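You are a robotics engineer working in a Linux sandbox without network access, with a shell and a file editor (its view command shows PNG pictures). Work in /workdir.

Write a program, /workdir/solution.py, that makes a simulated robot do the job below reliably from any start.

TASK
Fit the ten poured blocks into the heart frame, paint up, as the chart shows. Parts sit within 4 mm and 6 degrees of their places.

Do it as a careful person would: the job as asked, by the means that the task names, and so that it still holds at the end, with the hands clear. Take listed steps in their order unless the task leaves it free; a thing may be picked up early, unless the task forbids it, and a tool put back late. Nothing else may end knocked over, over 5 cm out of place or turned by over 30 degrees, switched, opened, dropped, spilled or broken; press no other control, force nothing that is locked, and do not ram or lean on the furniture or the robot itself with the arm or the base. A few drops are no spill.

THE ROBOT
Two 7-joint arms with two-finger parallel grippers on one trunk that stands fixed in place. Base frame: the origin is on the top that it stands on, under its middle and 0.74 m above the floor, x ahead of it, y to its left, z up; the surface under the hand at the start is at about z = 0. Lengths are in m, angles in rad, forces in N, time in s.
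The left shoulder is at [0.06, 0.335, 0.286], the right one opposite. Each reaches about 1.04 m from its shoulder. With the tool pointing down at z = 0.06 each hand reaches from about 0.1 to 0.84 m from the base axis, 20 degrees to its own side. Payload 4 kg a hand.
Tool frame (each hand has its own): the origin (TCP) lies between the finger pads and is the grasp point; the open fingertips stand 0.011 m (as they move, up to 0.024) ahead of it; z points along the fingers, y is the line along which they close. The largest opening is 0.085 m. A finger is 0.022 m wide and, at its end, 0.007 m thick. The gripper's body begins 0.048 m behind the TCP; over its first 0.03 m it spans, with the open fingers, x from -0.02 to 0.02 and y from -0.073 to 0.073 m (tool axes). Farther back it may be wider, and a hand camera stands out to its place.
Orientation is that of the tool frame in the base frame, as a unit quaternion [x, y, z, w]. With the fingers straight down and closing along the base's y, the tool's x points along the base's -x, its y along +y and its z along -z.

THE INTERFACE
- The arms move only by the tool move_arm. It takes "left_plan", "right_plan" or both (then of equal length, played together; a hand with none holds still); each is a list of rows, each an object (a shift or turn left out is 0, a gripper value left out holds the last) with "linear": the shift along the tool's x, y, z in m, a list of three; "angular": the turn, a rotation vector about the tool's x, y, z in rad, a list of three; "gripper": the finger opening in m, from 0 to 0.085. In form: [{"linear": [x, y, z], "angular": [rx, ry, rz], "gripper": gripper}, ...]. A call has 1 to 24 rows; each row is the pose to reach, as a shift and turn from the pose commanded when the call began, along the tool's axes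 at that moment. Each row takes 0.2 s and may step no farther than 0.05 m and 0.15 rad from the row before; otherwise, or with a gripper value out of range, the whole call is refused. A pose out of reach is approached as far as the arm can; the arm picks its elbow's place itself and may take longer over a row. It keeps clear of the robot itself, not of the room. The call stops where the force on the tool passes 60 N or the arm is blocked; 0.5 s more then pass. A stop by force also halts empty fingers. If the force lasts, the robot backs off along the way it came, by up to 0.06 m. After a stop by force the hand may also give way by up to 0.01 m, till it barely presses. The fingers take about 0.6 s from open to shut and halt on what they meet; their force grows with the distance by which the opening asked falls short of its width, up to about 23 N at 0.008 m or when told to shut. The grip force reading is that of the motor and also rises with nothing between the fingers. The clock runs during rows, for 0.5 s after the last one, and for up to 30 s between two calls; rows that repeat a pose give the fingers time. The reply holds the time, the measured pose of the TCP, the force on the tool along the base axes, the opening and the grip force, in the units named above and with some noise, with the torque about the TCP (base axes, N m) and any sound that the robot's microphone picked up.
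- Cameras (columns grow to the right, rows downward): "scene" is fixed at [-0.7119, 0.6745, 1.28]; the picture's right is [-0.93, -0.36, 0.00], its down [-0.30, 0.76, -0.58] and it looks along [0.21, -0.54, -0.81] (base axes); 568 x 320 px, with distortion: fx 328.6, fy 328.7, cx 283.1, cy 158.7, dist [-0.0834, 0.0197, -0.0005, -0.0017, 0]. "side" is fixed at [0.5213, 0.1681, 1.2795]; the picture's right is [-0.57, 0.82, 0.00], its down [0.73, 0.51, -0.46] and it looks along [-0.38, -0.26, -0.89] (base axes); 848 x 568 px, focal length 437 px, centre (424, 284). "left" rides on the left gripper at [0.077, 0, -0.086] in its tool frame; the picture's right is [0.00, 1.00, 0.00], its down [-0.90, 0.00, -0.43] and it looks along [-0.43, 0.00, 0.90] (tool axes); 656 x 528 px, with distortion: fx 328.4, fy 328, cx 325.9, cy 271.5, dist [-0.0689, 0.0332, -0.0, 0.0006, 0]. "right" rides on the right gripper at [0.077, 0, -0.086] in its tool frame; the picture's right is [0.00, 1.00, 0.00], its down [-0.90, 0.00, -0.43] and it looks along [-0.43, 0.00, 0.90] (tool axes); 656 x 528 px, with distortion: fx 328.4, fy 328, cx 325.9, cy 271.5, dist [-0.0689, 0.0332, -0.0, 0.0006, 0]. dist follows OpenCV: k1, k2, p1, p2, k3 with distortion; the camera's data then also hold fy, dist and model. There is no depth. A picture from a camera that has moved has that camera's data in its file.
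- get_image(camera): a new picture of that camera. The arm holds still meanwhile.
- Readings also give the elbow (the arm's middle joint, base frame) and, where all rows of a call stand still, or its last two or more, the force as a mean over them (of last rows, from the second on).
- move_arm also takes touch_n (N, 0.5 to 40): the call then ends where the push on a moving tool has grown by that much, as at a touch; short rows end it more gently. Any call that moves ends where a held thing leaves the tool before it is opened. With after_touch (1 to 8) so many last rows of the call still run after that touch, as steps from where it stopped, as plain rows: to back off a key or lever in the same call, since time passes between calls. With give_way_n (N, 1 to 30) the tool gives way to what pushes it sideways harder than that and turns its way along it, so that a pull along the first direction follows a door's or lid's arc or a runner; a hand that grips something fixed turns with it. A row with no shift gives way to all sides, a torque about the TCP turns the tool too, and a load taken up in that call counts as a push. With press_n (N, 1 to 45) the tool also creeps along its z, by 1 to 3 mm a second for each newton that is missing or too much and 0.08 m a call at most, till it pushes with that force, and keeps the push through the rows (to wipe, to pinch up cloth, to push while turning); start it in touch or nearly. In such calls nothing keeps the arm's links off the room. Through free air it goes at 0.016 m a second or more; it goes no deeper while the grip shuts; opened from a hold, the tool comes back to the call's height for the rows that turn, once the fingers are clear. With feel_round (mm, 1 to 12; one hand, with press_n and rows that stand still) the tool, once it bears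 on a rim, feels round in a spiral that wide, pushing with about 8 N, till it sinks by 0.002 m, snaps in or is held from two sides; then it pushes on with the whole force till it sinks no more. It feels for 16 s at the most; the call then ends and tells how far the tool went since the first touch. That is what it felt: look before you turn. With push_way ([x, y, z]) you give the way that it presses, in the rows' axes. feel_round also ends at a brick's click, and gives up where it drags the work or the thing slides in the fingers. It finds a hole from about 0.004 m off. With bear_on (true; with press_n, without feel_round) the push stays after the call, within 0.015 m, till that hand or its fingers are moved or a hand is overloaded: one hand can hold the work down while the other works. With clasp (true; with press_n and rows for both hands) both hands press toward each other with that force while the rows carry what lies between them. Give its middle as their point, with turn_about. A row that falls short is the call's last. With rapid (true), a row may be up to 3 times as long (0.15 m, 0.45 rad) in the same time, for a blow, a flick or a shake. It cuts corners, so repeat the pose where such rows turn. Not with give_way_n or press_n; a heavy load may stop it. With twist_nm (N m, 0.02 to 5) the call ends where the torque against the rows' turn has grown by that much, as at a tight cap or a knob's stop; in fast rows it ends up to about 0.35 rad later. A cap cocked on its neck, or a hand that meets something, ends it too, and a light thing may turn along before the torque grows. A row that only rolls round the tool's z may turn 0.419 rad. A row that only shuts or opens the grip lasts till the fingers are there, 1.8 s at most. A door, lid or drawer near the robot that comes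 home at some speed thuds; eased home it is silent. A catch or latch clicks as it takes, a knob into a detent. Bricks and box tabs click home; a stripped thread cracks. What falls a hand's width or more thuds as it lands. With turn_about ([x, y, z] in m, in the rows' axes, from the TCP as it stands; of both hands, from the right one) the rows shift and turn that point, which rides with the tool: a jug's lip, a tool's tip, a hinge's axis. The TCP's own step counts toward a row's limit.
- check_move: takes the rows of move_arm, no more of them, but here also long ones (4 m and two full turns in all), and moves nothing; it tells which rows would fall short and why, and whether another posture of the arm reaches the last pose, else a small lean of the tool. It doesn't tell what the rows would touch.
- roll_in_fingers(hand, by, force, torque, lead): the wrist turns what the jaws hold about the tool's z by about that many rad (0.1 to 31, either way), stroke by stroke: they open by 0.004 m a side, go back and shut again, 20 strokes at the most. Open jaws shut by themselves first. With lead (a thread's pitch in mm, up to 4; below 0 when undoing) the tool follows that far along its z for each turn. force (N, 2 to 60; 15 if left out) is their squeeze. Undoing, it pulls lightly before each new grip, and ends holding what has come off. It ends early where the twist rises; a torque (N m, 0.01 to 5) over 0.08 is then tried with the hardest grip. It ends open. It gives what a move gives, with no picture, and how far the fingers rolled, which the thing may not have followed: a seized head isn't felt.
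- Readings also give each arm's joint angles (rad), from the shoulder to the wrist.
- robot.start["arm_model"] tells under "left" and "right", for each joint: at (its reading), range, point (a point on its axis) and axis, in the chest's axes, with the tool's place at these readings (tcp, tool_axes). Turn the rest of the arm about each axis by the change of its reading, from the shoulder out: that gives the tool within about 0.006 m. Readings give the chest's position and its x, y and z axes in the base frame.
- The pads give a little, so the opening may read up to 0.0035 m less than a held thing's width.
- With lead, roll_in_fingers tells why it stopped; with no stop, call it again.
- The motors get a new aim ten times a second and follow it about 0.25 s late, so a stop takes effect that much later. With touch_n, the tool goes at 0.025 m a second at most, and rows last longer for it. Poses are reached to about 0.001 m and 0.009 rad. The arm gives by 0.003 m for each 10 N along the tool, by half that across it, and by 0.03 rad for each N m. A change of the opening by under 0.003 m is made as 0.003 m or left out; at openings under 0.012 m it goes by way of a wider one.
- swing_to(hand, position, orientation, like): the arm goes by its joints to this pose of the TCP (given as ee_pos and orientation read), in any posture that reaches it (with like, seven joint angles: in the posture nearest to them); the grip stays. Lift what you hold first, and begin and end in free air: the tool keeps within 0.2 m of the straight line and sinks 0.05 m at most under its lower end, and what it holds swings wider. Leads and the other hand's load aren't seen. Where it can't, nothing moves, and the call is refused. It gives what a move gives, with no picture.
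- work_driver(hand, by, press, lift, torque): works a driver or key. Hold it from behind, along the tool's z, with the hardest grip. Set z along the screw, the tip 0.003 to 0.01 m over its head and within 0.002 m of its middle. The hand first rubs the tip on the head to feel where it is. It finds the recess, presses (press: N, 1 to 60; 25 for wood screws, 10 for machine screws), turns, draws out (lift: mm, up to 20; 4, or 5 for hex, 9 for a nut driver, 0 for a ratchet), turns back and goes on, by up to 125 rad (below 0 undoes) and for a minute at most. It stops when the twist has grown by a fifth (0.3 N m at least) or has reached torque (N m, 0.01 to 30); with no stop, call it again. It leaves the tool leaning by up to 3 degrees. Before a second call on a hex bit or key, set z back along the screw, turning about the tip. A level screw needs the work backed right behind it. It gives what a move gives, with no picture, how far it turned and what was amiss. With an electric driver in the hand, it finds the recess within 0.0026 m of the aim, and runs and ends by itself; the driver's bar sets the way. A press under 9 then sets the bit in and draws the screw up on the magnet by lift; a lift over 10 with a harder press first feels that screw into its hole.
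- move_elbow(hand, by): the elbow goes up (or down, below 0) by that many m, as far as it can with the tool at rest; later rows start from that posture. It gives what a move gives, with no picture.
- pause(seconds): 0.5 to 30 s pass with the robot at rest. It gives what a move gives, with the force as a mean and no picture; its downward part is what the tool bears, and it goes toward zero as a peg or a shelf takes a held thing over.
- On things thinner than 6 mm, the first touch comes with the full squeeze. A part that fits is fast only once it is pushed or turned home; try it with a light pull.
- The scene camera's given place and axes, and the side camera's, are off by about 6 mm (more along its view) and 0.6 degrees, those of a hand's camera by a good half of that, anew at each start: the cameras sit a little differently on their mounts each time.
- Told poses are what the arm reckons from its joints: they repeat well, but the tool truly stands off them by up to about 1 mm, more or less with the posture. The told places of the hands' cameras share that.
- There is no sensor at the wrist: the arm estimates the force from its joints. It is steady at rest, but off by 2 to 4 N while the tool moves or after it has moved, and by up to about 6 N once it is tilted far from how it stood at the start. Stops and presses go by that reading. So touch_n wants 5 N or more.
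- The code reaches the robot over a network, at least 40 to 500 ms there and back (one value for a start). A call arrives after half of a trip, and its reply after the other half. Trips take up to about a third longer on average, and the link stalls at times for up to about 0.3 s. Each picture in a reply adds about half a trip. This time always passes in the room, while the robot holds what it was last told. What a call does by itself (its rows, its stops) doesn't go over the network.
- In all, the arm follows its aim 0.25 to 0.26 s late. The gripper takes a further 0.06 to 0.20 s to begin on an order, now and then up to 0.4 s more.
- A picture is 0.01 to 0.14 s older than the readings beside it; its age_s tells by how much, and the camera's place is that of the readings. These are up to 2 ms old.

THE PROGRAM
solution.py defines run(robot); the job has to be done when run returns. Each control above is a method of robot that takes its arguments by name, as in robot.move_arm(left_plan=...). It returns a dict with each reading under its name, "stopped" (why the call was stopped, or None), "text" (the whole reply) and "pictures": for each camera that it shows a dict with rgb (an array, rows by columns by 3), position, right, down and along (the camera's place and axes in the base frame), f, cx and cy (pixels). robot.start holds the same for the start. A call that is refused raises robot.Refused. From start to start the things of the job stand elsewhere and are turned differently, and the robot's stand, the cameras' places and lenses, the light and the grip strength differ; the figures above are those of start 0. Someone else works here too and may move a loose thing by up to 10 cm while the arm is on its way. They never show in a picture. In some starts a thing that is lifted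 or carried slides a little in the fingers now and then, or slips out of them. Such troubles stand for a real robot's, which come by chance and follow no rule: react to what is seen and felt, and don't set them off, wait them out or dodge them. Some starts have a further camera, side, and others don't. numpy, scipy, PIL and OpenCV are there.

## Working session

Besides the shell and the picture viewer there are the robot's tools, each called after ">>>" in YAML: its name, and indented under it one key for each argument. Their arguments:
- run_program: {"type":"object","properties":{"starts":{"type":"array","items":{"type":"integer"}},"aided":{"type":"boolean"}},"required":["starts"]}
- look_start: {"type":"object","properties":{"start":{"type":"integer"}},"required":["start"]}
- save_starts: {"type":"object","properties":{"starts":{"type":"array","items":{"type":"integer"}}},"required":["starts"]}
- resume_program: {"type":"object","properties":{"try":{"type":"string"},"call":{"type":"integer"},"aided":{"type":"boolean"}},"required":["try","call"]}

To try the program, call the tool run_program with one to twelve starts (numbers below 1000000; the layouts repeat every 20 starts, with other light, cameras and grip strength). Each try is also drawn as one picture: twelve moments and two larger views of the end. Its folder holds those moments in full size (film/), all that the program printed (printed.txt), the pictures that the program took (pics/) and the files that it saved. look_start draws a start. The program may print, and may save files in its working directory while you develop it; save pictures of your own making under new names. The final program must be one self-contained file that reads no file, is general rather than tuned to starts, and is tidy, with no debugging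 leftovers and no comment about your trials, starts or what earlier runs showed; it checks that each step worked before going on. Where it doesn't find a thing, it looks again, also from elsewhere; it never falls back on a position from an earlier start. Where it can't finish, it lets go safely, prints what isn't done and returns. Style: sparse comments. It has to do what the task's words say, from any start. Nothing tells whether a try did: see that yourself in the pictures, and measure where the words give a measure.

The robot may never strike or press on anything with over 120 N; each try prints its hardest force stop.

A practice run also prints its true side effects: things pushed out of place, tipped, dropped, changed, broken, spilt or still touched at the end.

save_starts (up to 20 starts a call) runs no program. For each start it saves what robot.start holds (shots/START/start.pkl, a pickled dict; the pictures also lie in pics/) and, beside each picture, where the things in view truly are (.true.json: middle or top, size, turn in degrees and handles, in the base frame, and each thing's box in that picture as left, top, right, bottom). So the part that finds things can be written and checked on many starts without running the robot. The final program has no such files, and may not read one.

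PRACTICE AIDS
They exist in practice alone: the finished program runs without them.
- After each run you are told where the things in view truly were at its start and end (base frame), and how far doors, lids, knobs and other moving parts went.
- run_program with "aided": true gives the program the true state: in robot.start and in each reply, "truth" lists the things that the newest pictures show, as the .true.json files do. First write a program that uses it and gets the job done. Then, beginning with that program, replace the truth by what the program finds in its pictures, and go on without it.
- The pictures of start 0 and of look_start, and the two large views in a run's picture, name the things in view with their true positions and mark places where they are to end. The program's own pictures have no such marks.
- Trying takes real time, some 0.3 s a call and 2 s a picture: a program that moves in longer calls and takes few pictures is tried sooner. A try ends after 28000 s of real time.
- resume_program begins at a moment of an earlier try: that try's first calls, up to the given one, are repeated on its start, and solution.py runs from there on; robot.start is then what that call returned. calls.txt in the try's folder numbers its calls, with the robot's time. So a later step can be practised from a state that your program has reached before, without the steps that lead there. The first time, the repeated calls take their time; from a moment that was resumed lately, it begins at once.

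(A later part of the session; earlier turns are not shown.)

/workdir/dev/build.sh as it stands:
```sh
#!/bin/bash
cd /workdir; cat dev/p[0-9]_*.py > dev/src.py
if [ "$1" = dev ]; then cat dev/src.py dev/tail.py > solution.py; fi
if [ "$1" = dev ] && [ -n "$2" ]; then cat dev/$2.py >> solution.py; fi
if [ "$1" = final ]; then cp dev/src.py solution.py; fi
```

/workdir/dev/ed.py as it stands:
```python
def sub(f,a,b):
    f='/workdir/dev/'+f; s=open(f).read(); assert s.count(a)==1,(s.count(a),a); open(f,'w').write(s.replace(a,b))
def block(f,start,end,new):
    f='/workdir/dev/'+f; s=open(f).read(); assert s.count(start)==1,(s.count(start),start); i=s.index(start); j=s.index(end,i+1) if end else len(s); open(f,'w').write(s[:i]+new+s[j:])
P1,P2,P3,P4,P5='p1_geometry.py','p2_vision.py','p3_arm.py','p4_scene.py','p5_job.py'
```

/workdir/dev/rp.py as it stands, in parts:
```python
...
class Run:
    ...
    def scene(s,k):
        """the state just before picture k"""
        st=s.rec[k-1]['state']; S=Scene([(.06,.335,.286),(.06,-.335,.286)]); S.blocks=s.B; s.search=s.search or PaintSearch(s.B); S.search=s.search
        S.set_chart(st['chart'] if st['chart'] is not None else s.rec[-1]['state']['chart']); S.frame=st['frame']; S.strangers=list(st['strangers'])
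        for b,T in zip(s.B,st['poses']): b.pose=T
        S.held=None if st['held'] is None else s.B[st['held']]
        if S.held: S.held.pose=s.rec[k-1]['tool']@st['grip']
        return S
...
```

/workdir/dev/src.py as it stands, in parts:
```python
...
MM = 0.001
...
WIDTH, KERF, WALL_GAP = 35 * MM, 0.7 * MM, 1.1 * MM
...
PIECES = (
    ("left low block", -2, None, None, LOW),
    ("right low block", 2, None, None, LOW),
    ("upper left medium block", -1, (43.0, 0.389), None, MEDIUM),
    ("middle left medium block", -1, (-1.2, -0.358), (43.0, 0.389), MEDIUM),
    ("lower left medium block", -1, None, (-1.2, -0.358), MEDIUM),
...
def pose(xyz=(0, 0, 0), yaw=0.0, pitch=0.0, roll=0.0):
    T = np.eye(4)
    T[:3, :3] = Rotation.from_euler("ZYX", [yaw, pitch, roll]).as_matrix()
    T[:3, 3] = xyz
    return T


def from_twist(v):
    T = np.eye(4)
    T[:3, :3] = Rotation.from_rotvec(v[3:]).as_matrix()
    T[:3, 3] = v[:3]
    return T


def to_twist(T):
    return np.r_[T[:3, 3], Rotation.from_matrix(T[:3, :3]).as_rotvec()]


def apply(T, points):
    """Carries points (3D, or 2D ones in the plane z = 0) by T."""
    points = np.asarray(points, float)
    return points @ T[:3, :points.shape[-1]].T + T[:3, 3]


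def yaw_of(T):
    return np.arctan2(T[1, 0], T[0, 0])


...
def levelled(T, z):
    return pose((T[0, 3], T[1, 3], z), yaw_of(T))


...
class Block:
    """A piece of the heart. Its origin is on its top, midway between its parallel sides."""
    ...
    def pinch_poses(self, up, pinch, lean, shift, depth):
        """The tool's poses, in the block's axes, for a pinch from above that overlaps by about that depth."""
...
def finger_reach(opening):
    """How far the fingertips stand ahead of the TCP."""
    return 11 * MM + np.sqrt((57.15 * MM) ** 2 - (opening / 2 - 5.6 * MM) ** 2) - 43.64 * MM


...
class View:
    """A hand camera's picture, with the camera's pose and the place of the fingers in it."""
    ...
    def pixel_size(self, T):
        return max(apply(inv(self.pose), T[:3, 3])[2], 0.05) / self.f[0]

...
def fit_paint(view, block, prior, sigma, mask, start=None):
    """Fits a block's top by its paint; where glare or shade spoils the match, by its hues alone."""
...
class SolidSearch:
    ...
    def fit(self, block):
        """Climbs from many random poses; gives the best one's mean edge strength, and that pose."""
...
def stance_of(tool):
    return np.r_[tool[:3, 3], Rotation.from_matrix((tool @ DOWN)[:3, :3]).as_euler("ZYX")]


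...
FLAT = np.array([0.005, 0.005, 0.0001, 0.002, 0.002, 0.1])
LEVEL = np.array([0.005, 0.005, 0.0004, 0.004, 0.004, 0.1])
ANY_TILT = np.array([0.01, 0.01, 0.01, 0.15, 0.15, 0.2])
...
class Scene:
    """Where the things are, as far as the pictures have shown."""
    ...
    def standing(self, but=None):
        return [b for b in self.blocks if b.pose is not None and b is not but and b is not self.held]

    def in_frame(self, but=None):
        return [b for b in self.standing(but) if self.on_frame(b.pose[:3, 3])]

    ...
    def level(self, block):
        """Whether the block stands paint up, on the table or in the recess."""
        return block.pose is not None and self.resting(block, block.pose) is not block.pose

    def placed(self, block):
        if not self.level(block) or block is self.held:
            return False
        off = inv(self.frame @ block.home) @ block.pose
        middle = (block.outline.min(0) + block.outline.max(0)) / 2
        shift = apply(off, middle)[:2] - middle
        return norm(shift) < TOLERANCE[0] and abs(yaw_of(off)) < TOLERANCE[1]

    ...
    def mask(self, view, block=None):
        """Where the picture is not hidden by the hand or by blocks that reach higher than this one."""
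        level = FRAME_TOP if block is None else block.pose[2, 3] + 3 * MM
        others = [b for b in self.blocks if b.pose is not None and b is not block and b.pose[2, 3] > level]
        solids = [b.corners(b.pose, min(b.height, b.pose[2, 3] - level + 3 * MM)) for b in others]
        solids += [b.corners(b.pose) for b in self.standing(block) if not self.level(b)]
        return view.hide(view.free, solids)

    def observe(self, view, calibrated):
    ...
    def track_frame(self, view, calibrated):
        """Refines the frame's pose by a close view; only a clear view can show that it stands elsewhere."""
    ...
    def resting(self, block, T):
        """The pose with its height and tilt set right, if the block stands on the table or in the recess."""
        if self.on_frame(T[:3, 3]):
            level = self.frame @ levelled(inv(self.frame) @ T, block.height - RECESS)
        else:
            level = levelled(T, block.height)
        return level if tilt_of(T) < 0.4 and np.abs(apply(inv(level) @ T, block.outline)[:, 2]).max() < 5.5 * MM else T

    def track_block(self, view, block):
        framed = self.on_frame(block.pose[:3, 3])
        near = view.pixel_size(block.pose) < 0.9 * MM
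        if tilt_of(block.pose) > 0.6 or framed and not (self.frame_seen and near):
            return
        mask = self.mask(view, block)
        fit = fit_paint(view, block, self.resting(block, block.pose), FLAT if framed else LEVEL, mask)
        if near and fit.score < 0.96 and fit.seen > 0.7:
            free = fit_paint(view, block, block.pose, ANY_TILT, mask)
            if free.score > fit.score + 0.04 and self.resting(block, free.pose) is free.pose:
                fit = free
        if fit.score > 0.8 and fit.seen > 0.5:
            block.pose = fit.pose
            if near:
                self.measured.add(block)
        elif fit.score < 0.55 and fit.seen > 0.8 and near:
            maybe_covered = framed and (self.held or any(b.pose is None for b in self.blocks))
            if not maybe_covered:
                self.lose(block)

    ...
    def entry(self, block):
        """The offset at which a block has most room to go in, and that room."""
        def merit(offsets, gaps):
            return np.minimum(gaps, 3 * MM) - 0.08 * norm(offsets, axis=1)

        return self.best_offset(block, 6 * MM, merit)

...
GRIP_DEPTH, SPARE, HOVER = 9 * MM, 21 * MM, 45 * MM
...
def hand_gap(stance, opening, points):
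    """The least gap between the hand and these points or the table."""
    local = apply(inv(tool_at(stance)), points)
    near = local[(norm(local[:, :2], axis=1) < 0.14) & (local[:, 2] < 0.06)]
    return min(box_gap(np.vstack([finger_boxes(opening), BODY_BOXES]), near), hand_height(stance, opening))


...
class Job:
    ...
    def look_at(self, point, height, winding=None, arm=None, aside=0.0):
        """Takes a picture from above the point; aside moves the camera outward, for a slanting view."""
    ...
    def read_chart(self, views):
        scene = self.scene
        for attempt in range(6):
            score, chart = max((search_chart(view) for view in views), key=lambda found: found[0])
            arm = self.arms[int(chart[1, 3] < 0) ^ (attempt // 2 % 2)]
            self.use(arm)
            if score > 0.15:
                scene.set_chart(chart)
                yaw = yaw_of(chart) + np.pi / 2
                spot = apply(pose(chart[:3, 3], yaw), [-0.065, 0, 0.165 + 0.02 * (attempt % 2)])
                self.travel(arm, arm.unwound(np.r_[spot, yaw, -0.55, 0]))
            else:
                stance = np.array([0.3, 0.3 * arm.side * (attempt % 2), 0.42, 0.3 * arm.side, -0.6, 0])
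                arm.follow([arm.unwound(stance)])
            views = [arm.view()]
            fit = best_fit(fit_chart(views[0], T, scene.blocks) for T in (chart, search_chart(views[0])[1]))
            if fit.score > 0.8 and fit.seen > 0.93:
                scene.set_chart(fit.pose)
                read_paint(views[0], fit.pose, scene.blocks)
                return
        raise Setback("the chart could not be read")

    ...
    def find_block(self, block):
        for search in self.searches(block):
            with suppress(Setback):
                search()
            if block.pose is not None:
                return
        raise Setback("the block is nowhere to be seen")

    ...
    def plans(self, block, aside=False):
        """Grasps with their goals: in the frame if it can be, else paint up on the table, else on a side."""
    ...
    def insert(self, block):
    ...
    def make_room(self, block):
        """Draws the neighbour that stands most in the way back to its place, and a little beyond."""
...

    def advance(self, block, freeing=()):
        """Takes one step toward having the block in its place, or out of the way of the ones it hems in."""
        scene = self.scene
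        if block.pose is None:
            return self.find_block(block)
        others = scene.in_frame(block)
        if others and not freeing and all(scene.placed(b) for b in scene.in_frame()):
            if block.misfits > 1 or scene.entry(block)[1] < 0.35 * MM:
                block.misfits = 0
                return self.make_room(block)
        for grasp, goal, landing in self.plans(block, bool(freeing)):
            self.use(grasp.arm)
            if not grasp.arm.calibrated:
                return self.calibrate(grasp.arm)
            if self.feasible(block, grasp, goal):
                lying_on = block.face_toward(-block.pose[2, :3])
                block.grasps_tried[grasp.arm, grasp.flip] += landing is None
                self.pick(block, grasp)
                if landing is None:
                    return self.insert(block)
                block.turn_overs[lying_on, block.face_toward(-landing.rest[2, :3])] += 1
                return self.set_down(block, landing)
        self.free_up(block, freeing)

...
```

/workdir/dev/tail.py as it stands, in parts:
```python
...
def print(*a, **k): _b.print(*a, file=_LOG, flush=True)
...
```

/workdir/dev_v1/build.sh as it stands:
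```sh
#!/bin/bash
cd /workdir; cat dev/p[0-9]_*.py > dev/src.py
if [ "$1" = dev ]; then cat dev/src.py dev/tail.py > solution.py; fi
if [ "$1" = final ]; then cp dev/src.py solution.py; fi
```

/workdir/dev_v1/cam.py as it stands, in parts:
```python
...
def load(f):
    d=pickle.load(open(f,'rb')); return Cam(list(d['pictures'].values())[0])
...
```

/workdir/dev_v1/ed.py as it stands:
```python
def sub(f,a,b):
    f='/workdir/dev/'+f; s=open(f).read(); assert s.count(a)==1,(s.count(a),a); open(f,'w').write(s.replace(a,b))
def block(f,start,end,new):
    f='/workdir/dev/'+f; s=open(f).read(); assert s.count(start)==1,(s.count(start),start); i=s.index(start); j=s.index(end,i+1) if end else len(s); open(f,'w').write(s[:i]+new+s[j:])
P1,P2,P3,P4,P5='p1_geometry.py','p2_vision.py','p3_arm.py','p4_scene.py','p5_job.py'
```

View /workdir/v/a.png

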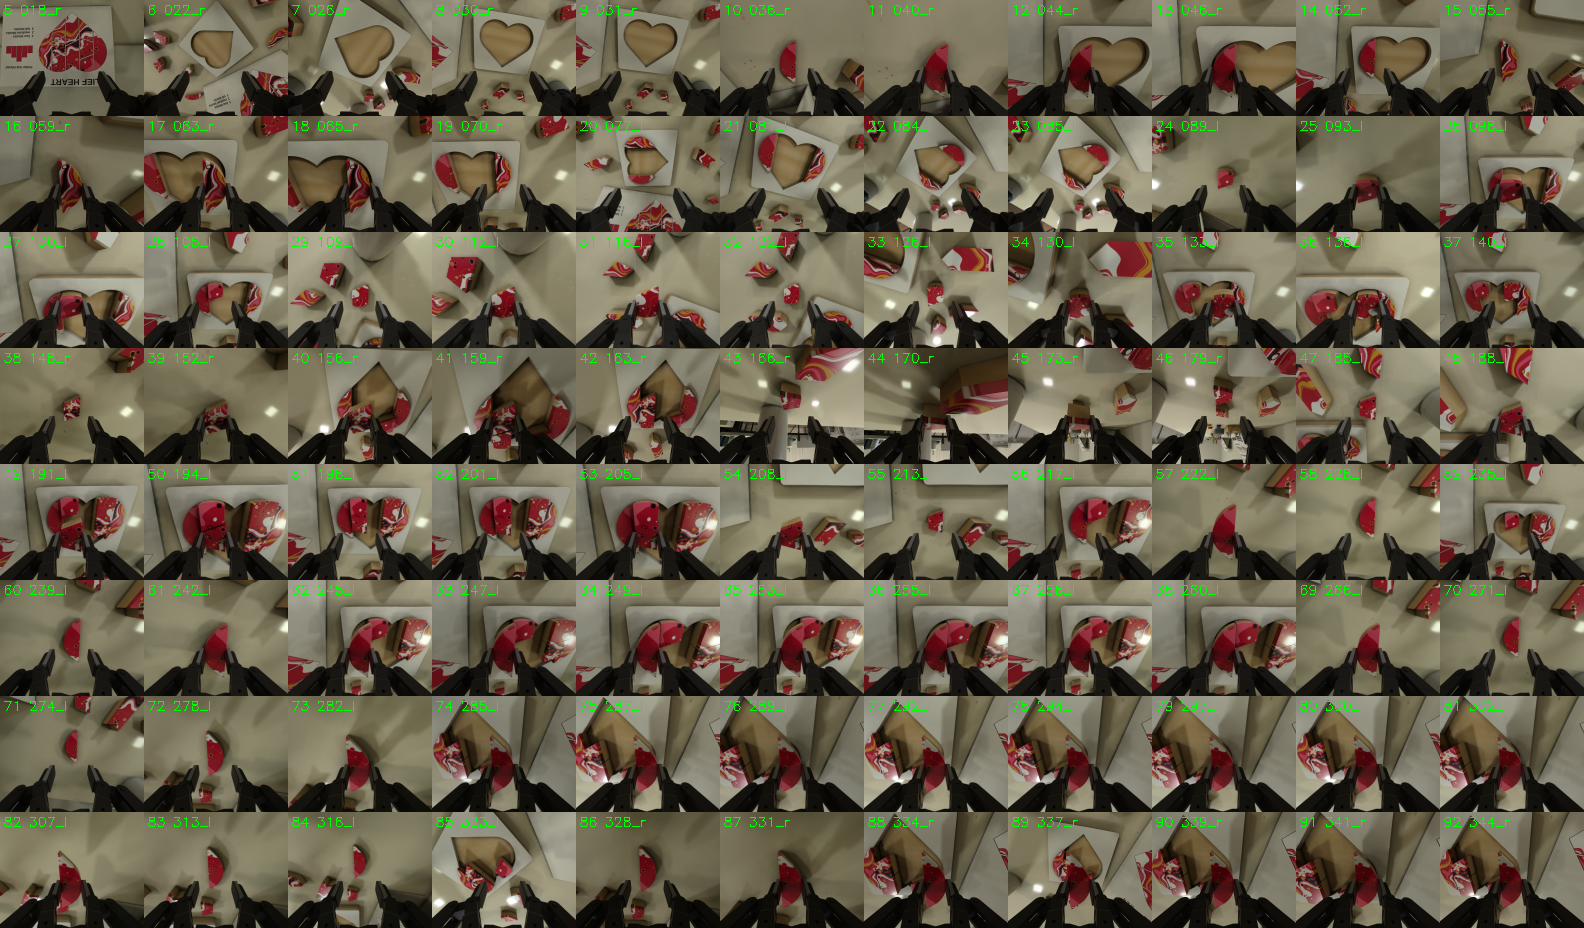

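```bash
cd /workdir && python3 - <<'EOF'
import glob,os,cv2,numpy as np
fs=[f for f in sorted(glob.glob('runs/022_start259/pics/*.png')) if not os.path.basename(f).startswith('000')]
ims=[]
for k in (49,50,51,52,56,64):
    im=cv2.imread(fs[k-1]); cv2.putText(im,str(k),(8,24),0,.8,(0,255,0),2); ims.append(cv2.resize(im,None,fx=.8,fy=.8,interpolation=cv2.INTER_AREA))
cv2.imwrite('v/a.png',np.vstack([np.hstack(ims[:3]),np.hstack(ims[3:])]))
EOF
dev/build.sh dev; cat dev/ev.sh
```

```text
#!/bin/bash
grep -n "^[a-zA-Z=]\|SETDOWN\|DRAG\|solid\|FALLEN\|swing" runs/$1/log.txt | awk '{k=$0; sub(/^[0-9]+:(== c[0-9]+ t[0-9]+)?/,"",k); sub(/\[.*/,"",k); if(k!=p && !(k==pp && n++>3))print; pp=p; p=k}' | cut -c1-${3:-125} | tail -${2:-40}
```

View /workdir/v/a.png

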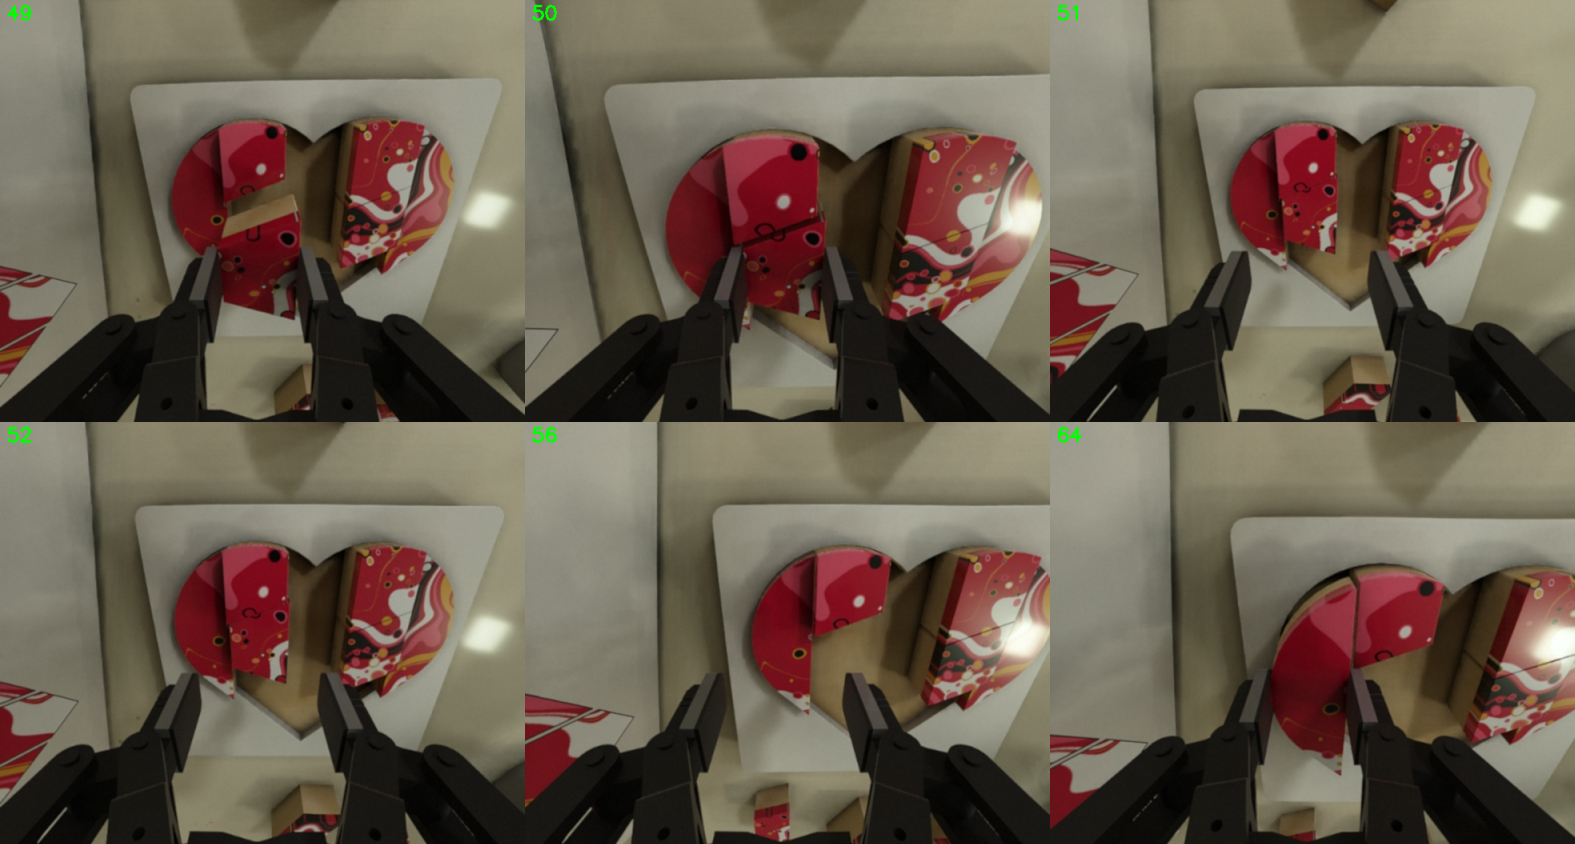

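>>> run_program:
  starts: [259]

```text
start 259: the program ran to its end; ended at 553 s after 268 calls; force stops 0; side effects: none; picture: runs/023_start259/film.png
truly, at the start (base frame, m): heart frame middle [0.321, -0.121, 0.015], turned -168.0 degrees; low poured block middle [0.516, -0.398, 0.01], turned 162.0 degrees; medium poured block middle [0.148, 0.103, 0.016], turned -146.0 degrees; medium poured block middle [0.174, -0.367, 0.016], turned 101.0 degrees; medium poured block middle [0.462, 0.267, 0.016], turned 41.0 degrees; tall poured block middle [0.36, -0.309, 0.021], turned -150.0 degrees; tall poured block middle [0.264, 0.084, 0.021], turned -19.0 degrees; medium poured block middle [0.259, -0.388, 0.016], turned 72.0 degrees; medium poured block middle [0.308, 0.242, 0.016], turned 29.0 degrees; medium poured block middle [0.181, -0.287, 0.016], turned -57.0 degrees; low poured block middle [0.411, 0.107, 0.01], turned -162.0 degrees; heart chart middle [0.582, -0.1, 0.133], turned -90.0 degrees
truly, at the end (base frame, m): heart frame middle [0.321, -0.121, 0.015], turned -168.0 degrees; low poured block middle [0.398, -0.131, 0.03], turned -169.0 degrees; medium poured block middle [0.352, -0.086, 0.036], turned -168.0 degrees; medium poured block middle [0.362, -0.135, 0.036], turned -169.0 degrees; medium poured block middle [0.37, -0.172, 0.036], turned -169.0 degrees; tall poured block middle [0.314, -0.088, 0.041], turned -168.0 degrees; tall poured block middle [0.329, -0.158, 0.041], turned -168.0 degrees; medium poured block middle [0.279, -0.1, 0.036], turned -168.0 degrees; medium poured block middle [0.288, -0.145, 0.036], turned -167.0 degrees; medium poured block middle [0.297, -0.184, 0.036], turned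 -168.0 degrees; low poured block middle [0.256, -0.161, 0.03], turned -168.0 degrees; heart chart middle [0.582, -0.1, 0.133], turned -90.0 degrees
upper left medium block: the fingers did not close on the block's faces
All ten blocks are in their places.
robot time 553 real 489 cpu 36 pics 82
```

```bash
cd /workdir && cat > dev/re259.py <<'EOF'
import sys; sys.path.insert(0,'dev')
from rp import *
r=Run('23/259')
mount={a:[x['mount'] for x in r.rec if x['arm']==a][-1] for a in('left','right')}
told={a:[x['mount'] for x in r.rec if x['arm']==a][0] for a in('left','right')}
fs=[f for f in sorted(glob.glob('runs/022_start259/pics/*.png')) if not os.path.basename(f).startswith('000')]
def view(k,opening):
    f=fs[k-1]; p=json.load(open(f[:-3]+'json')); p['rgb']=cv2.imread(f)[...,::-1]; a='left' if 'left' in f else 'right'
    c=pose(p['position']); c[:3,:3]=Rotation.from_matrix(np.c_[p['right'],p['down'],p['along']]).as_matrix()
    return View(p,mount[a],c@inv(told[a]),opening)
S=r.scene(len(r.rec)); B=S.blocks
def off(b,T=None):
    o=inv(S.frame@b.home)@(b.pose if T is None else T); return np.r_[o[:2,3]*1e3,np.degrees(yaw_of(o))]
if __name__=='__main__':
    for b in B: b.pose=None
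    S.held=None
    adds={14:0,19:1,28:2,37:5,42:6,51:3}
    for k,op in [(14,.056),(17,.035),(18,.035),(19,.056),(23,.085),(26,.035),(27,.035),(28,.056),(35,.035),(36,.035),(37,.056),(40,.035),(41,.035),(42,.056),(49,.035),(50,.035),(51,.056),(52,.056),(53,.035),(56,.056)]:
        if k in adds: b=B[adds[k]]; b.pose=S.frame@b.home
        if k==56: B[3].pose=None
        v=view(k,op); S.measured=set(); S.track_frame(v,True)
        b=B[0]; fit=fit_paint(v,b,S.resting(b,b.pose),FLAT,S.mask(v,b))
        for x in S.standing(): S.track_block(v,x)
        print(k,S.frame_seen,'score %.2f seen %.2f'%(fit.score,fit.seen),off(b,fit.pose),'spread',fit.spread[[0,1,5]]*1e3,'kept',off(b) if b.pose is not None else None,S.placed(b))
EOF
timeout 300 python3 dev/re259.py
```

```text
14 True score 0.99 seen 1.00 [-0.79 -0.46  0.27] spread [0.04 0.06 1.21] kept [-0.79 -0.46  0.27] True
17 True score 0.99 seen 0.87 [-0.89 -0.64  0.28] spread [0.1  0.07 1.98] kept [-0.89 -0.64  0.28] True
18 True score 0.00 seen 0.14 [-0.89 -0.64  0.28] spread [  5.   5. 100.] kept [-0.89 -0.64  0.28] True
19 True score 0.99 seen 1.00 [-0.87 -0.61  0.28] spread [0.09 0.06 1.93] kept [-0.87 -0.61  0.28] True
23 True score 0.99 seen 1.00 [-0.51 -0.51  0.27] spread [0.05 0.04 1.61] kept [-0.51 -0.51  0.27] True
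26 True score 0.63 seen 0.42 [ 1.93 -5.43  2.2 ] spread [ 0.37  0.26 10.34] kept [-0.51 -0.51  0.27] True
27 True score 0.00 seen 0.21 [-0.51 -0.51  0.27] spread [  5.   5. 100.] kept [-0.51 -0.51  0.27] True
28 True score 0.95 seen 0.95 [-0.68 -0.9   0.36] spread [0.1  0.11 3.21] kept [-0.68 -0.9   0.36] True
35 True score 0.97 seen 0.88 [-0.89 -0.8   0.43] spread [0.11 0.1  3.36] kept [-0.89 -0.8   0.43] True
36 True score 0.94 seen 0.54 [-0.94 -0.84  0.51] spread [0.13 0.13 5.65] kept [-0.94 -0.84  0.51] True
37 True score 0.96 seen 0.87 [-0.88 -0.99  0.4 ] spread [0.11 0.1  3.74] kept [-0.88 -0.99  0.4 ] True
40 True score 0.98 seen 0.91 [-0.78 -0.47  0.19] spread [0.09 0.06 2.37] kept [-0.78 -0.47  0.19] True
41 True score 0.98 seen 0.83 [-0.82 -0.33  0.33] spread [0.12 0.08 2.92] kept [-0.82 -0.33  0.33] True
42 True score 0.98 seen 0.92 [-0.79 -0.49  0.24] spread [0.09 0.06 2.42] kept [-0.79 -0.49  0.24] True
49 True score 0.74 seen 0.88 [-1.08 -1.09  2.4 ] spread [ 0.18  0.18 12.25] kept [-0.79 -0.49  0.24] True
50 True score 0.15 seen 0.66 [-0.99  0.34  0.61] spread [ 3.72  3.6  91.04] kept [-0.79 -0.49  0.24] True
51 True score 0.91 seen 0.99 [-0.64 -0.75  0.32] spread [0.13 0.1  4.01] kept [-0.64 -0.75  0.32] True
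52 True score 0.91 seen 0.99 [-0.69 -0.71  0.34] spread [0.13 0.1  3.97] kept [-0.69 -0.71  0.34] True
53 True score 0.76 seen 0.64 [-2.38 -1.11  2.55] spread [0.17 0.21 5.99] kept [-0.69 -0.71  0.34] True
56 True score 0.96 seen 1.00 [-0.58 -0.78  0.26] spread [0.08 0.09 2.8 ] kept [-0.58 -0.78  0.26] True
```

```bash
cd /workdir && cat > dev/re259b.py <<'EOF'
from re259 import *
for b in B: b.pose=None
for i in (0,1,2,5,6): B[i].pose=S.frame@B[i].home
B[0].pose=S.frame@pose((-.8e-3,-.5e-3,0))@B[0].home
for k,op in [(49,.035),(50,.035),(51,.056),(52,.056),(53,.035),(56,.056)]:
    v=view(k,op); S.measured=set(); S.held=None
    if k in (49,50,53):
        m=B[3]; T0=S.frame@m.home; z=v.tool[2,3]-finger_reach(.035)+.009
        m.pose=fit_paint(v,m,levelled(T0,z),ANY_TILT*.3,v.free).pose; S.held=m if k!=53 else None
    if k==51: B[3].pose=S.frame@B[3].home
    if k==56: B[3].pose=None
    S.track_frame(v,True)
    b=B[0]; mask=S.mask(v,b); fit=fit_paint(v,b,S.resting(b,b.pose),FLAT,mask)
    print(k,'level %.2f seen %.2f'%(fit.score,fit.seen),off(b,fit.pose))
    rng=np.random.default_rng(0)
    for j in range(4):
        T=b.pose@from_twist(rng.normal(0,1,6)*[3e-4,3e-4,0,0,0,.005]*(j>0))
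        free=fit_paint(v,b,T,ANY_TILT,mask); o=inv(S.frame@b.home)@free.pose
        print('     free %.2f seen %.2f'%(free.score,free.seen),to_twist(o)*1e3,'tilted' if S.resting(b,free.pose) is free.pose else '', 'zrange',np.array([f(apply(o,b.outline)[:,2]) for f in (min,max)])*1e3)
    for x in S.standing(): S.track_block(v,x)
EOF
cd /workdir && PYTHONPATH=dev timeout 300 python3 dev/re259b.py
```

```text
Traceback (most recent call last):
  File "/workdir/dev/re259b.py", line 1, in <module>
    from re259 import *
  File "/workdir/dev/re259.py", line 2, in <module>
    from rp import *
  File "/workdir/dev/rp.py", line 2, in <module>
    from src import *
  File "/workdir/dev/src.py", line 11, in <module>
    import cv2
ModuleNotFoundError: No module named 'cv2'
```

```bash
cd /workdir && timeout 300 python3 dev/re259b.py
```

```text
49 level 0.93 seen 0.80 [-1.07 -1.31  3.12]
     free 0.94 seen 0.80 [ -0.16   0.73   4.17  63.82 -24.95  38.74] tilted zrange [1.05 7.72]
     free 0.94 seen 0.80 [ -0.16   0.74   4.18  63.75 -25.04  38.63] tilted zrange [1.07 7.73]
     free 0.94 seen 0.80 [ -0.16   0.72   4.16  63.8  -25.03  38.84] tilted zrange [1.05 7.71]
     free 0.94 seen 0.80 [ -0.16   0.73   4.18  63.77 -25.01  38.69] tilted zrange [1.07 7.73]
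50 level 0.29 seen 0.66 [-0.88  0.19  3.14]
     free 0.74 seen 0.67 [ -4.29  -2.8   -3.56 -46.71 -23.31  72.82] tilted zrange [-5.52 -0.5 ]
     free 0.74 seen 0.67 [ -4.12  -2.62  -3.26 -43.71 -22.3   70.62]  zrange [-5.08 -0.38]
     free 0.74 seen 0.67 [ -4.41  -2.95  -3.75 -47.7  -25.48  74.36] tilted zrange [-5.74 -0.6 ]
     free 0.74 seen 0.67 [ -4.22  -2.72  -3.43 -45.57 -22.6   71.84]  zrange [-5.34 -0.45]
51 level 0.91 seen 0.99 [-0.66 -0.73  0.33]
     free 0.91 seen 0.99 [-0.5  -0.33  0.97 11.29 -6.46  4.23]  zrange [0.44 1.63]
     free 0.91 seen 0.99 [-0.5  -0.32  0.98 11.38 -6.47  4.22]  zrange [0.45 1.65]
     free 0.91 seen 0.99 [-0.5  -0.33  0.96 11.2  -6.27  4.24]  zrange [0.44 1.62]
     free 0.91 seen 0.99 [-0.5  -0.32  0.97 11.36 -6.48  4.22]  zrange [0.45 1.64]
52 level 0.91 seen 0.99 [-0.69 -0.71  0.34]
     free 0.91 seen 0.99 [-0.38  0.1   1.74 16.25 -4.35  3.83]  zrange [0.9  2.61]
     free 0.91 seen 0.99 [-0.38  0.1   1.75 16.37 -4.46  3.82]  zrange [0.91 2.63]
     free 0.91 seen 0.99 [-0.39  0.09  1.73 16.18 -4.51  3.93]  zrange [0.9 2.6]
     free 0.91 seen 0.99 [-0.38  0.1   1.74 16.31 -4.43  3.84]  zrange [0.9  2.62]
53 level 0.76 seen 0.64 [-2.38 -1.11  2.55]
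     free 0.79 seen 0.64 [ -2.99  -1.37  -0.85  -8.59 -39.66  57.28]  zrange [-1.6   0.39]
     free 0.79 seen 0.64 [ -2.8   -1.13  -0.54  -6.93 -36.17  54.53]  zrange [-1.21  0.54]
     free 0.78 seen 0.64 [ -3.22  -1.65  -1.26 -11.49 -42.56  60.46]  zrange [-2.1  0.2]
     free 0.79 seen 0.64 [ -2.9   -1.26  -0.69  -7.55 -38.23  55.93]  zrange [-1.41  0.46]
56 level 0.96 seen 1.00 [-0.58 -0.78  0.26]
     free 0.96 seen 1.00 [ -0.74   0.3    2.1   21.09 -11.85   7.08]  zrange [1.12 3.34]
     free 0.96 seen 1.00 [ -0.74   0.3    2.11  21.13 -11.88   7.08]  zrange [1.13 3.35]
     free 0.96 seen 1.00 [ -0.74   0.3    2.1   21.1  -11.87   7.08]  zrange [1.12 3.34]
     free 0.96 seen 1.00 [ -0.74   0.3    2.11  21.12 -11.86   7.08]  zrange [1.13 3.35]
```

```bash
cd /workdir && cat > dev/bias.py <<'EOF'
import sys,glob,pickle; sys.path.insert(0,'dev')
from src import *
B=[Block(*p) for p in PIECES]
rows=[]
for f in sorted(glob.glob('runs/019_start*/rec.pkl')+glob.glob('runs/023_start*/rec.pkl')):
    rec=pickle.load(open(f,'rb')); last={}
    for k in range(1,len(rec)):
        st=rec[k]['state']; was_held=rec[k-1]['state']['held']
        if st['frame'] is None: continue
        for i,T in enumerate(st['poses']):
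            if T is None or i==was_held or i==st['held']: last.pop(i,None); continue
            L=inv(st['frame'])@T
            if norm((L-B[i].home)[:2,3])>.008: last.pop(i,None); continue
            if was_held is None: last[i]=L
            elif i in last:
                d=apply(L,B[i].outline)-apply(last[i],B[i].outline)
                rows.append((np.abs(d[:,0]).max()*1e3,np.abs(d[:,1]).max()*1e3,np.abs(d[:,2]).max()*1e3,i,was_held,k,f[5:17]))
a=np.array([r[:4] for r in rows])
for i in range(10):
    m=a[a[:,3]==i]
    if len(m): print(B[i].name.ljust(26),len(m),'x p50/95/max',np.round(np.percentile(m[:,0],[50,95,100]),2),'y',np.round(np.percentile(m[:,1],[50,95,100]),2),'z max %.1f'%m[:,2].max())
for r in sorted(rows,reverse=True)[:10]: print(np.round(r[:3],1),r[3:])
EOF
timeout 300 python3 dev/bias.py
```

```text
left low block             229 x p50/95/max [0.19 2.14 4.54] y [0.2  1.23 2.1 ] z max 0.2
right low block            243 x p50/95/max [0.13 0.35 0.72] y [0.13 0.74 1.82] z max 0.3
upper left medium block    193 x p50/95/max [0.1  0.37 0.57] y [0.12 0.69 2.1 ] z max 0.1
middle left medium block   143 x p50/95/max [0.07 0.38 0.46] y [0.08 0.61 0.93] z max 0.1
lower left medium block    119 x p50/95/max [0.07 0.38 0.53] y [0.14 0.68 0.86] z max 0.2
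upper right medium block   159 x p50/95/max [0.12 0.39 0.55] y [0.14 0.8  2.21] z max 0.1
middle right medium block  133 x p50/95/max [0.02 0.28 0.4 ] y [0.03 0.58 0.77] z max 0.2
lower right medium block   95 x p50/95/max [0.07 0.3  0.62] y [0.13 0.64 1.24] z max 0.1
upper tall block           38 x p50/95/max [0.07 0.38 0.43] y [0.11 0.94 1.5 ] z max 0.2
[4.5 2.1 0.1] (0, 3, 51, '019_start29/')
[4.5 2.1 0.1] (0, 3, 52, '019_start29/')
[4.2 1.9 0. ] (0, 8, 55, '019_start22/')
[2.5 0.9 0. ] (0, 8, 69, '019_start26/')
[2.4 1.5 0.1] (0, 3, 51, '023_start259')
[2.4 1.5 0.1] (0, 3, 52, '023_start259')
[2.4 0.7 0. ] (0, 5, 41, '019_start26/')
[2.4 0.7 0. ] (0, 5, 42, '019_start26/')
[2.2 0.6 0. ] (0, 5, 37, '019_start22/')
[2.2 0.6 0. ] (0, 5, 38, '019_start22/')
```

```bash
cd /workdir && cat > dev/bias2.py <<'EOF'
import sys; sys.path.insert(0,'dev')
from rp import *
rows=[]
for n in ['19/20','19/22','19/26','19/27','19/29','23/259']:
    r=Run(n); last={}
    for k in range(2,len(r.rec)):
        st=r.rec[k-1]['state']; nx=r.rec[k]['state']
        if st['frame'] is None or not r.rec[k-1]['cal']: continue
        if st['held'] is None:
            last={i:inv(nx['frame'])@T for i,T in enumerate(nx['poses']) if T is not None and i!=nx['held'] and norm((inv(nx['frame'])@T-r.B[i].home)[:2,3])<.008}
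            continue
        S=r.scene(k); v=r.view(k); S.frame=nx['frame']
        if nx['held'] is not None: S.held.pose=r.rec[k-1]['tool']@nx['grip']
        for i,L in last.items(): r.B[i].pose=S.frame@L
        for i,L in last.items():
            b=r.B[i]
            if b is S.held or v.pixel_size(b.pose)>.9e-3: continue
            fit=fit_paint(v,b,S.resting(b,b.pose),FLAT,S.mask(v,b))
            if fit.score>.8 and fit.seen>.5:
                d=apply(inv(S.frame)@fit.pose,b.outline)-apply(L,b.outline)
                rows.append((np.abs(d[:,0]).max()*1e3,np.abs(d[:,1]).max()*1e3,fit.score,fit.seen,fit.spread[5]*1e3,i))
a=np.array(rows); print(len(a))
for name,keep in [('all',a[:,2]>0),('score>.93',a[:,2]>.93),('score>.95',a[:,2]>.95),('spread<7',a[:,4]<7),('spread<5',a[:,4]<5)]:
    print(name,keep.sum(),'x',np.percentile(a[keep,0],[50,95,99,100]),'y',np.percentile(a[keep,1],[50,95,99,100]))
print(a[np.argsort(-a[:,0])[:10]])
EOF
timeout 550 python3 dev/bias2.py
```

```text
478
all 478 x [0.18 0.93 2.25 4.54] y [0.23 1.27 2.12 2.63]
score>.93 430 x [0.17 0.48 0.97 4.54] y [0.22 0.97 2.17 2.63]
score>.95 405 x [0.17 0.47 0.71 1.14] y [0.21 0.89 2.2  2.63]
spread<7 451 x [0.18 0.52 1.3  1.56] y [0.22 0.96 2.15 2.63]
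spread<5 407 x [0.17 0.48 1.18 1.52] y [0.21 0.86 2.2  2.63]
[[ 4.54  2.1   0.93  0.78  9.94  0.  ]
 [ 4.19  1.93  0.89  0.71 13.28  0.  ]
 [ 2.47  1.42  0.82  0.86  8.48  0.  ]
 [ 2.4   1.47  0.93  0.83 10.62  0.  ]
 [ 2.36  0.73  0.82  0.76 13.45  0.  ]
 [ 2.21  0.61  0.86  0.75 11.83  0.  ]
 [ 2.21  0.71  0.82  0.76 13.48  0.  ]
 [ 2.08  0.62  0.88  0.75 10.98  0.  ]
 [ 1.56  0.35  0.89  0.88  5.09  0.  ]
 [ 1.52  0.36  0.89  0.89  5.05  0.  ]]
```

```bash
cd /workdir && python3 - <<'EOF'
import sys; sys.path.insert(0,'dev')
from ed import *
sub(P4,'''        mask = self.mask(view, block)
        fit = fit_paint(view, block, self.resting(block, block.pose), FLAT if framed else LEVEL, mask)
        if near and fit.score < 0.96 and fit.seen > 0.7:
            free = fit_paint(view, block, block.pose, ANY_TILT, mask)
            if free.score > fit.score + 0.04 and self.resting(block, free.pose) is free.pose:
                fit = free
        if fit.score > 0.8 and fit.seen > 0.5:
''','''        mask, sigma, level = self.mask(view, block), FLAT if framed else LEVEL, self.level(block)
        fit = fit_paint(view, block, self.resting(block, block.pose), sigma, mask)
        if near and fit.seen > 0.7 and not self.held and (fit.score < 0.96 or not level):
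            free = fit_paint(view, block, block.pose, ANY_TILT, mask)
            rest = self.resting(block, free.pose)
            if rest is free.pose and free.score > fit.score + 0.04:
                fit = free
            elif rest is not free.pose and not level:
                fit = fit_paint(view, block, rest, sigma, mask)
        # A held block hides and shades those under it, so only a very good match counts then.
        if fit.score > (0.95 if framed and self.held else 0.8) and fit.seen > 0.5:
''')
sub(P5,'''        scene = self.scene
        if block.pose is None:
            return self.find_block(block)
        others = scene.in_frame(block)
        if others and not freeing and all(scene.placed(b) for b in scene.in_frame()):
            if block.misfits > 1 or scene.entry(block)[1] < 0.35 * MM:
                block.misfits = 0
                return self.make_room(block)
        for grasp, goal, landing in self.plans(block, bool(freeing)):
''','''        scene = self.scene
        if block in scene.in_frame() and not freeing:
            with suppress(Setback):
                self.look_at(block.pose[:3, 3], 0.15, None, self.arm if self.arm.calibrated else None)
            if scene.placed(block):
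                return
        if block.pose is None:
            return self.find_block(block)
        taller = self.in_fingers_way(block)
        if not freeing and scene.in_frame() and all(scene.placed(b) for b in scene.in_frame()):
            if taller:
                return self.advance(taller[0], (block,))
            if block.misfits > 1 or scene.entry(block)[1] < 0.35 * MM:
                block.misfits = 0
                return self.make_room(block)
        for grasp, goal, landing in self.plans(block, bool(freeing or taller)):
''')
sub(P5,'''    def advance(self, block, freeing=()):
''','''    def in_fingers_way(self, block):
        """The taller blocks in the frame that the fingers would meet in setting this one in its place."""
        tool = next(block.pinch_poses(np.array([0, 0, 1]), block.pinches[0], 0, 0, GRIP_DEPTH))
        stance = stance_of(self.scene.frame @ block.home @ tool)
        return [b for b in self.scene.in_frame(block)
                if b.height > block.height and hand_gap(stance, WIDTH + SPARE, apply(b.pose, b.shell)) < 2 * MM]

    def advance(self, block, freeing=()):
''')
EOF
cat > dev/h_redo.py <<'EOF'


# harness: once N blocks are in, insist that a lower one is out of place until it has been lifted out
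_R = dict(target=None, done=False)
_placed = Scene.placed
def _fake(s, b):
    if _R['target'] is b:
        if s.held is b: _R['target'] = None
        else: return False
    return _placed(s, b)
Scene.placed = _fake
_next = Job.next_block
def _nb(j):
    s = j.scene
    pick = int(abs(s.frame[1, 3]) * 1000 / 7) % 4
    count, which = [(6, 0), (9, 1), (10, 3), (10, 0)][pick]
    if not _R['done'] and sum(_placed(s, b) for b in s.blocks) >= count:
        _R.update(done=True, target=s.blocks[which]); _b.print('REDO', count, s.blocks[which].name); print('REDO', count, s.blocks[which].name)
    return _next(j)
Job.next_block = _nb
EOF
dev/build.sh dev h_redo; awk 'length>120' dev/src.py | wc -l
cat > dev/t_way.py <<'EOF'
from re259 import *
j=Job.__new__(Job); j.scene=S; S.held=None
for b in B: b.pose=S.frame@b.home
for b in B: print(b.name,'<-',[x.name for x in j.in_fingers_way(b)])
# a wrongly tilted low block must come back to level
for b in B: b.pose=None
for i in (0,1,2,3,5,6): B[i].pose=S.frame@B[i].home
B[0].pose=B[0].pose@from_twist(np.array([-.16,.73,4.17,63.8,-25,38.7])*1e-3)
print(S.level(B[0]),S.placed(B[0])); S.observe(view(51,.056),True); print(S.level(B[0]),S.placed(B[0]),off(B[0]))
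for y in (-.21,.1,-.176,-.202,.003,-.065,-.107,-.207,-.085,-.122,-.201,-.079,-.228,-.136,-.148,-.1,-.175,-.201,-.011,-.121): print(int(abs(y)*1000/7)%4,end=' ')
EOF
timeout 200 python3 dev/t_way.py
```

```text
0
left low block <- ['upper left medium block', 'middle left medium block']
right low block <- ['upper right medium block', 'middle right medium block']
upper left medium block <- ['upper tall block']
middle left medium block <- ['upper tall block', 'lower tall block']
lower left medium block <- ['lower tall block']
upper right medium block <- ['upper tall block']
middle right medium block <- ['upper tall block', 'lower tall block']
lower right medium block <- ['lower tall block']
upper tall block <- []
lower tall block <- []
False False
True True [-0.64 -0.73  0.29]
2 2 1 0 0 1 3 1 0 1 0 3 0 3 1 2 1 0 1 1 
```

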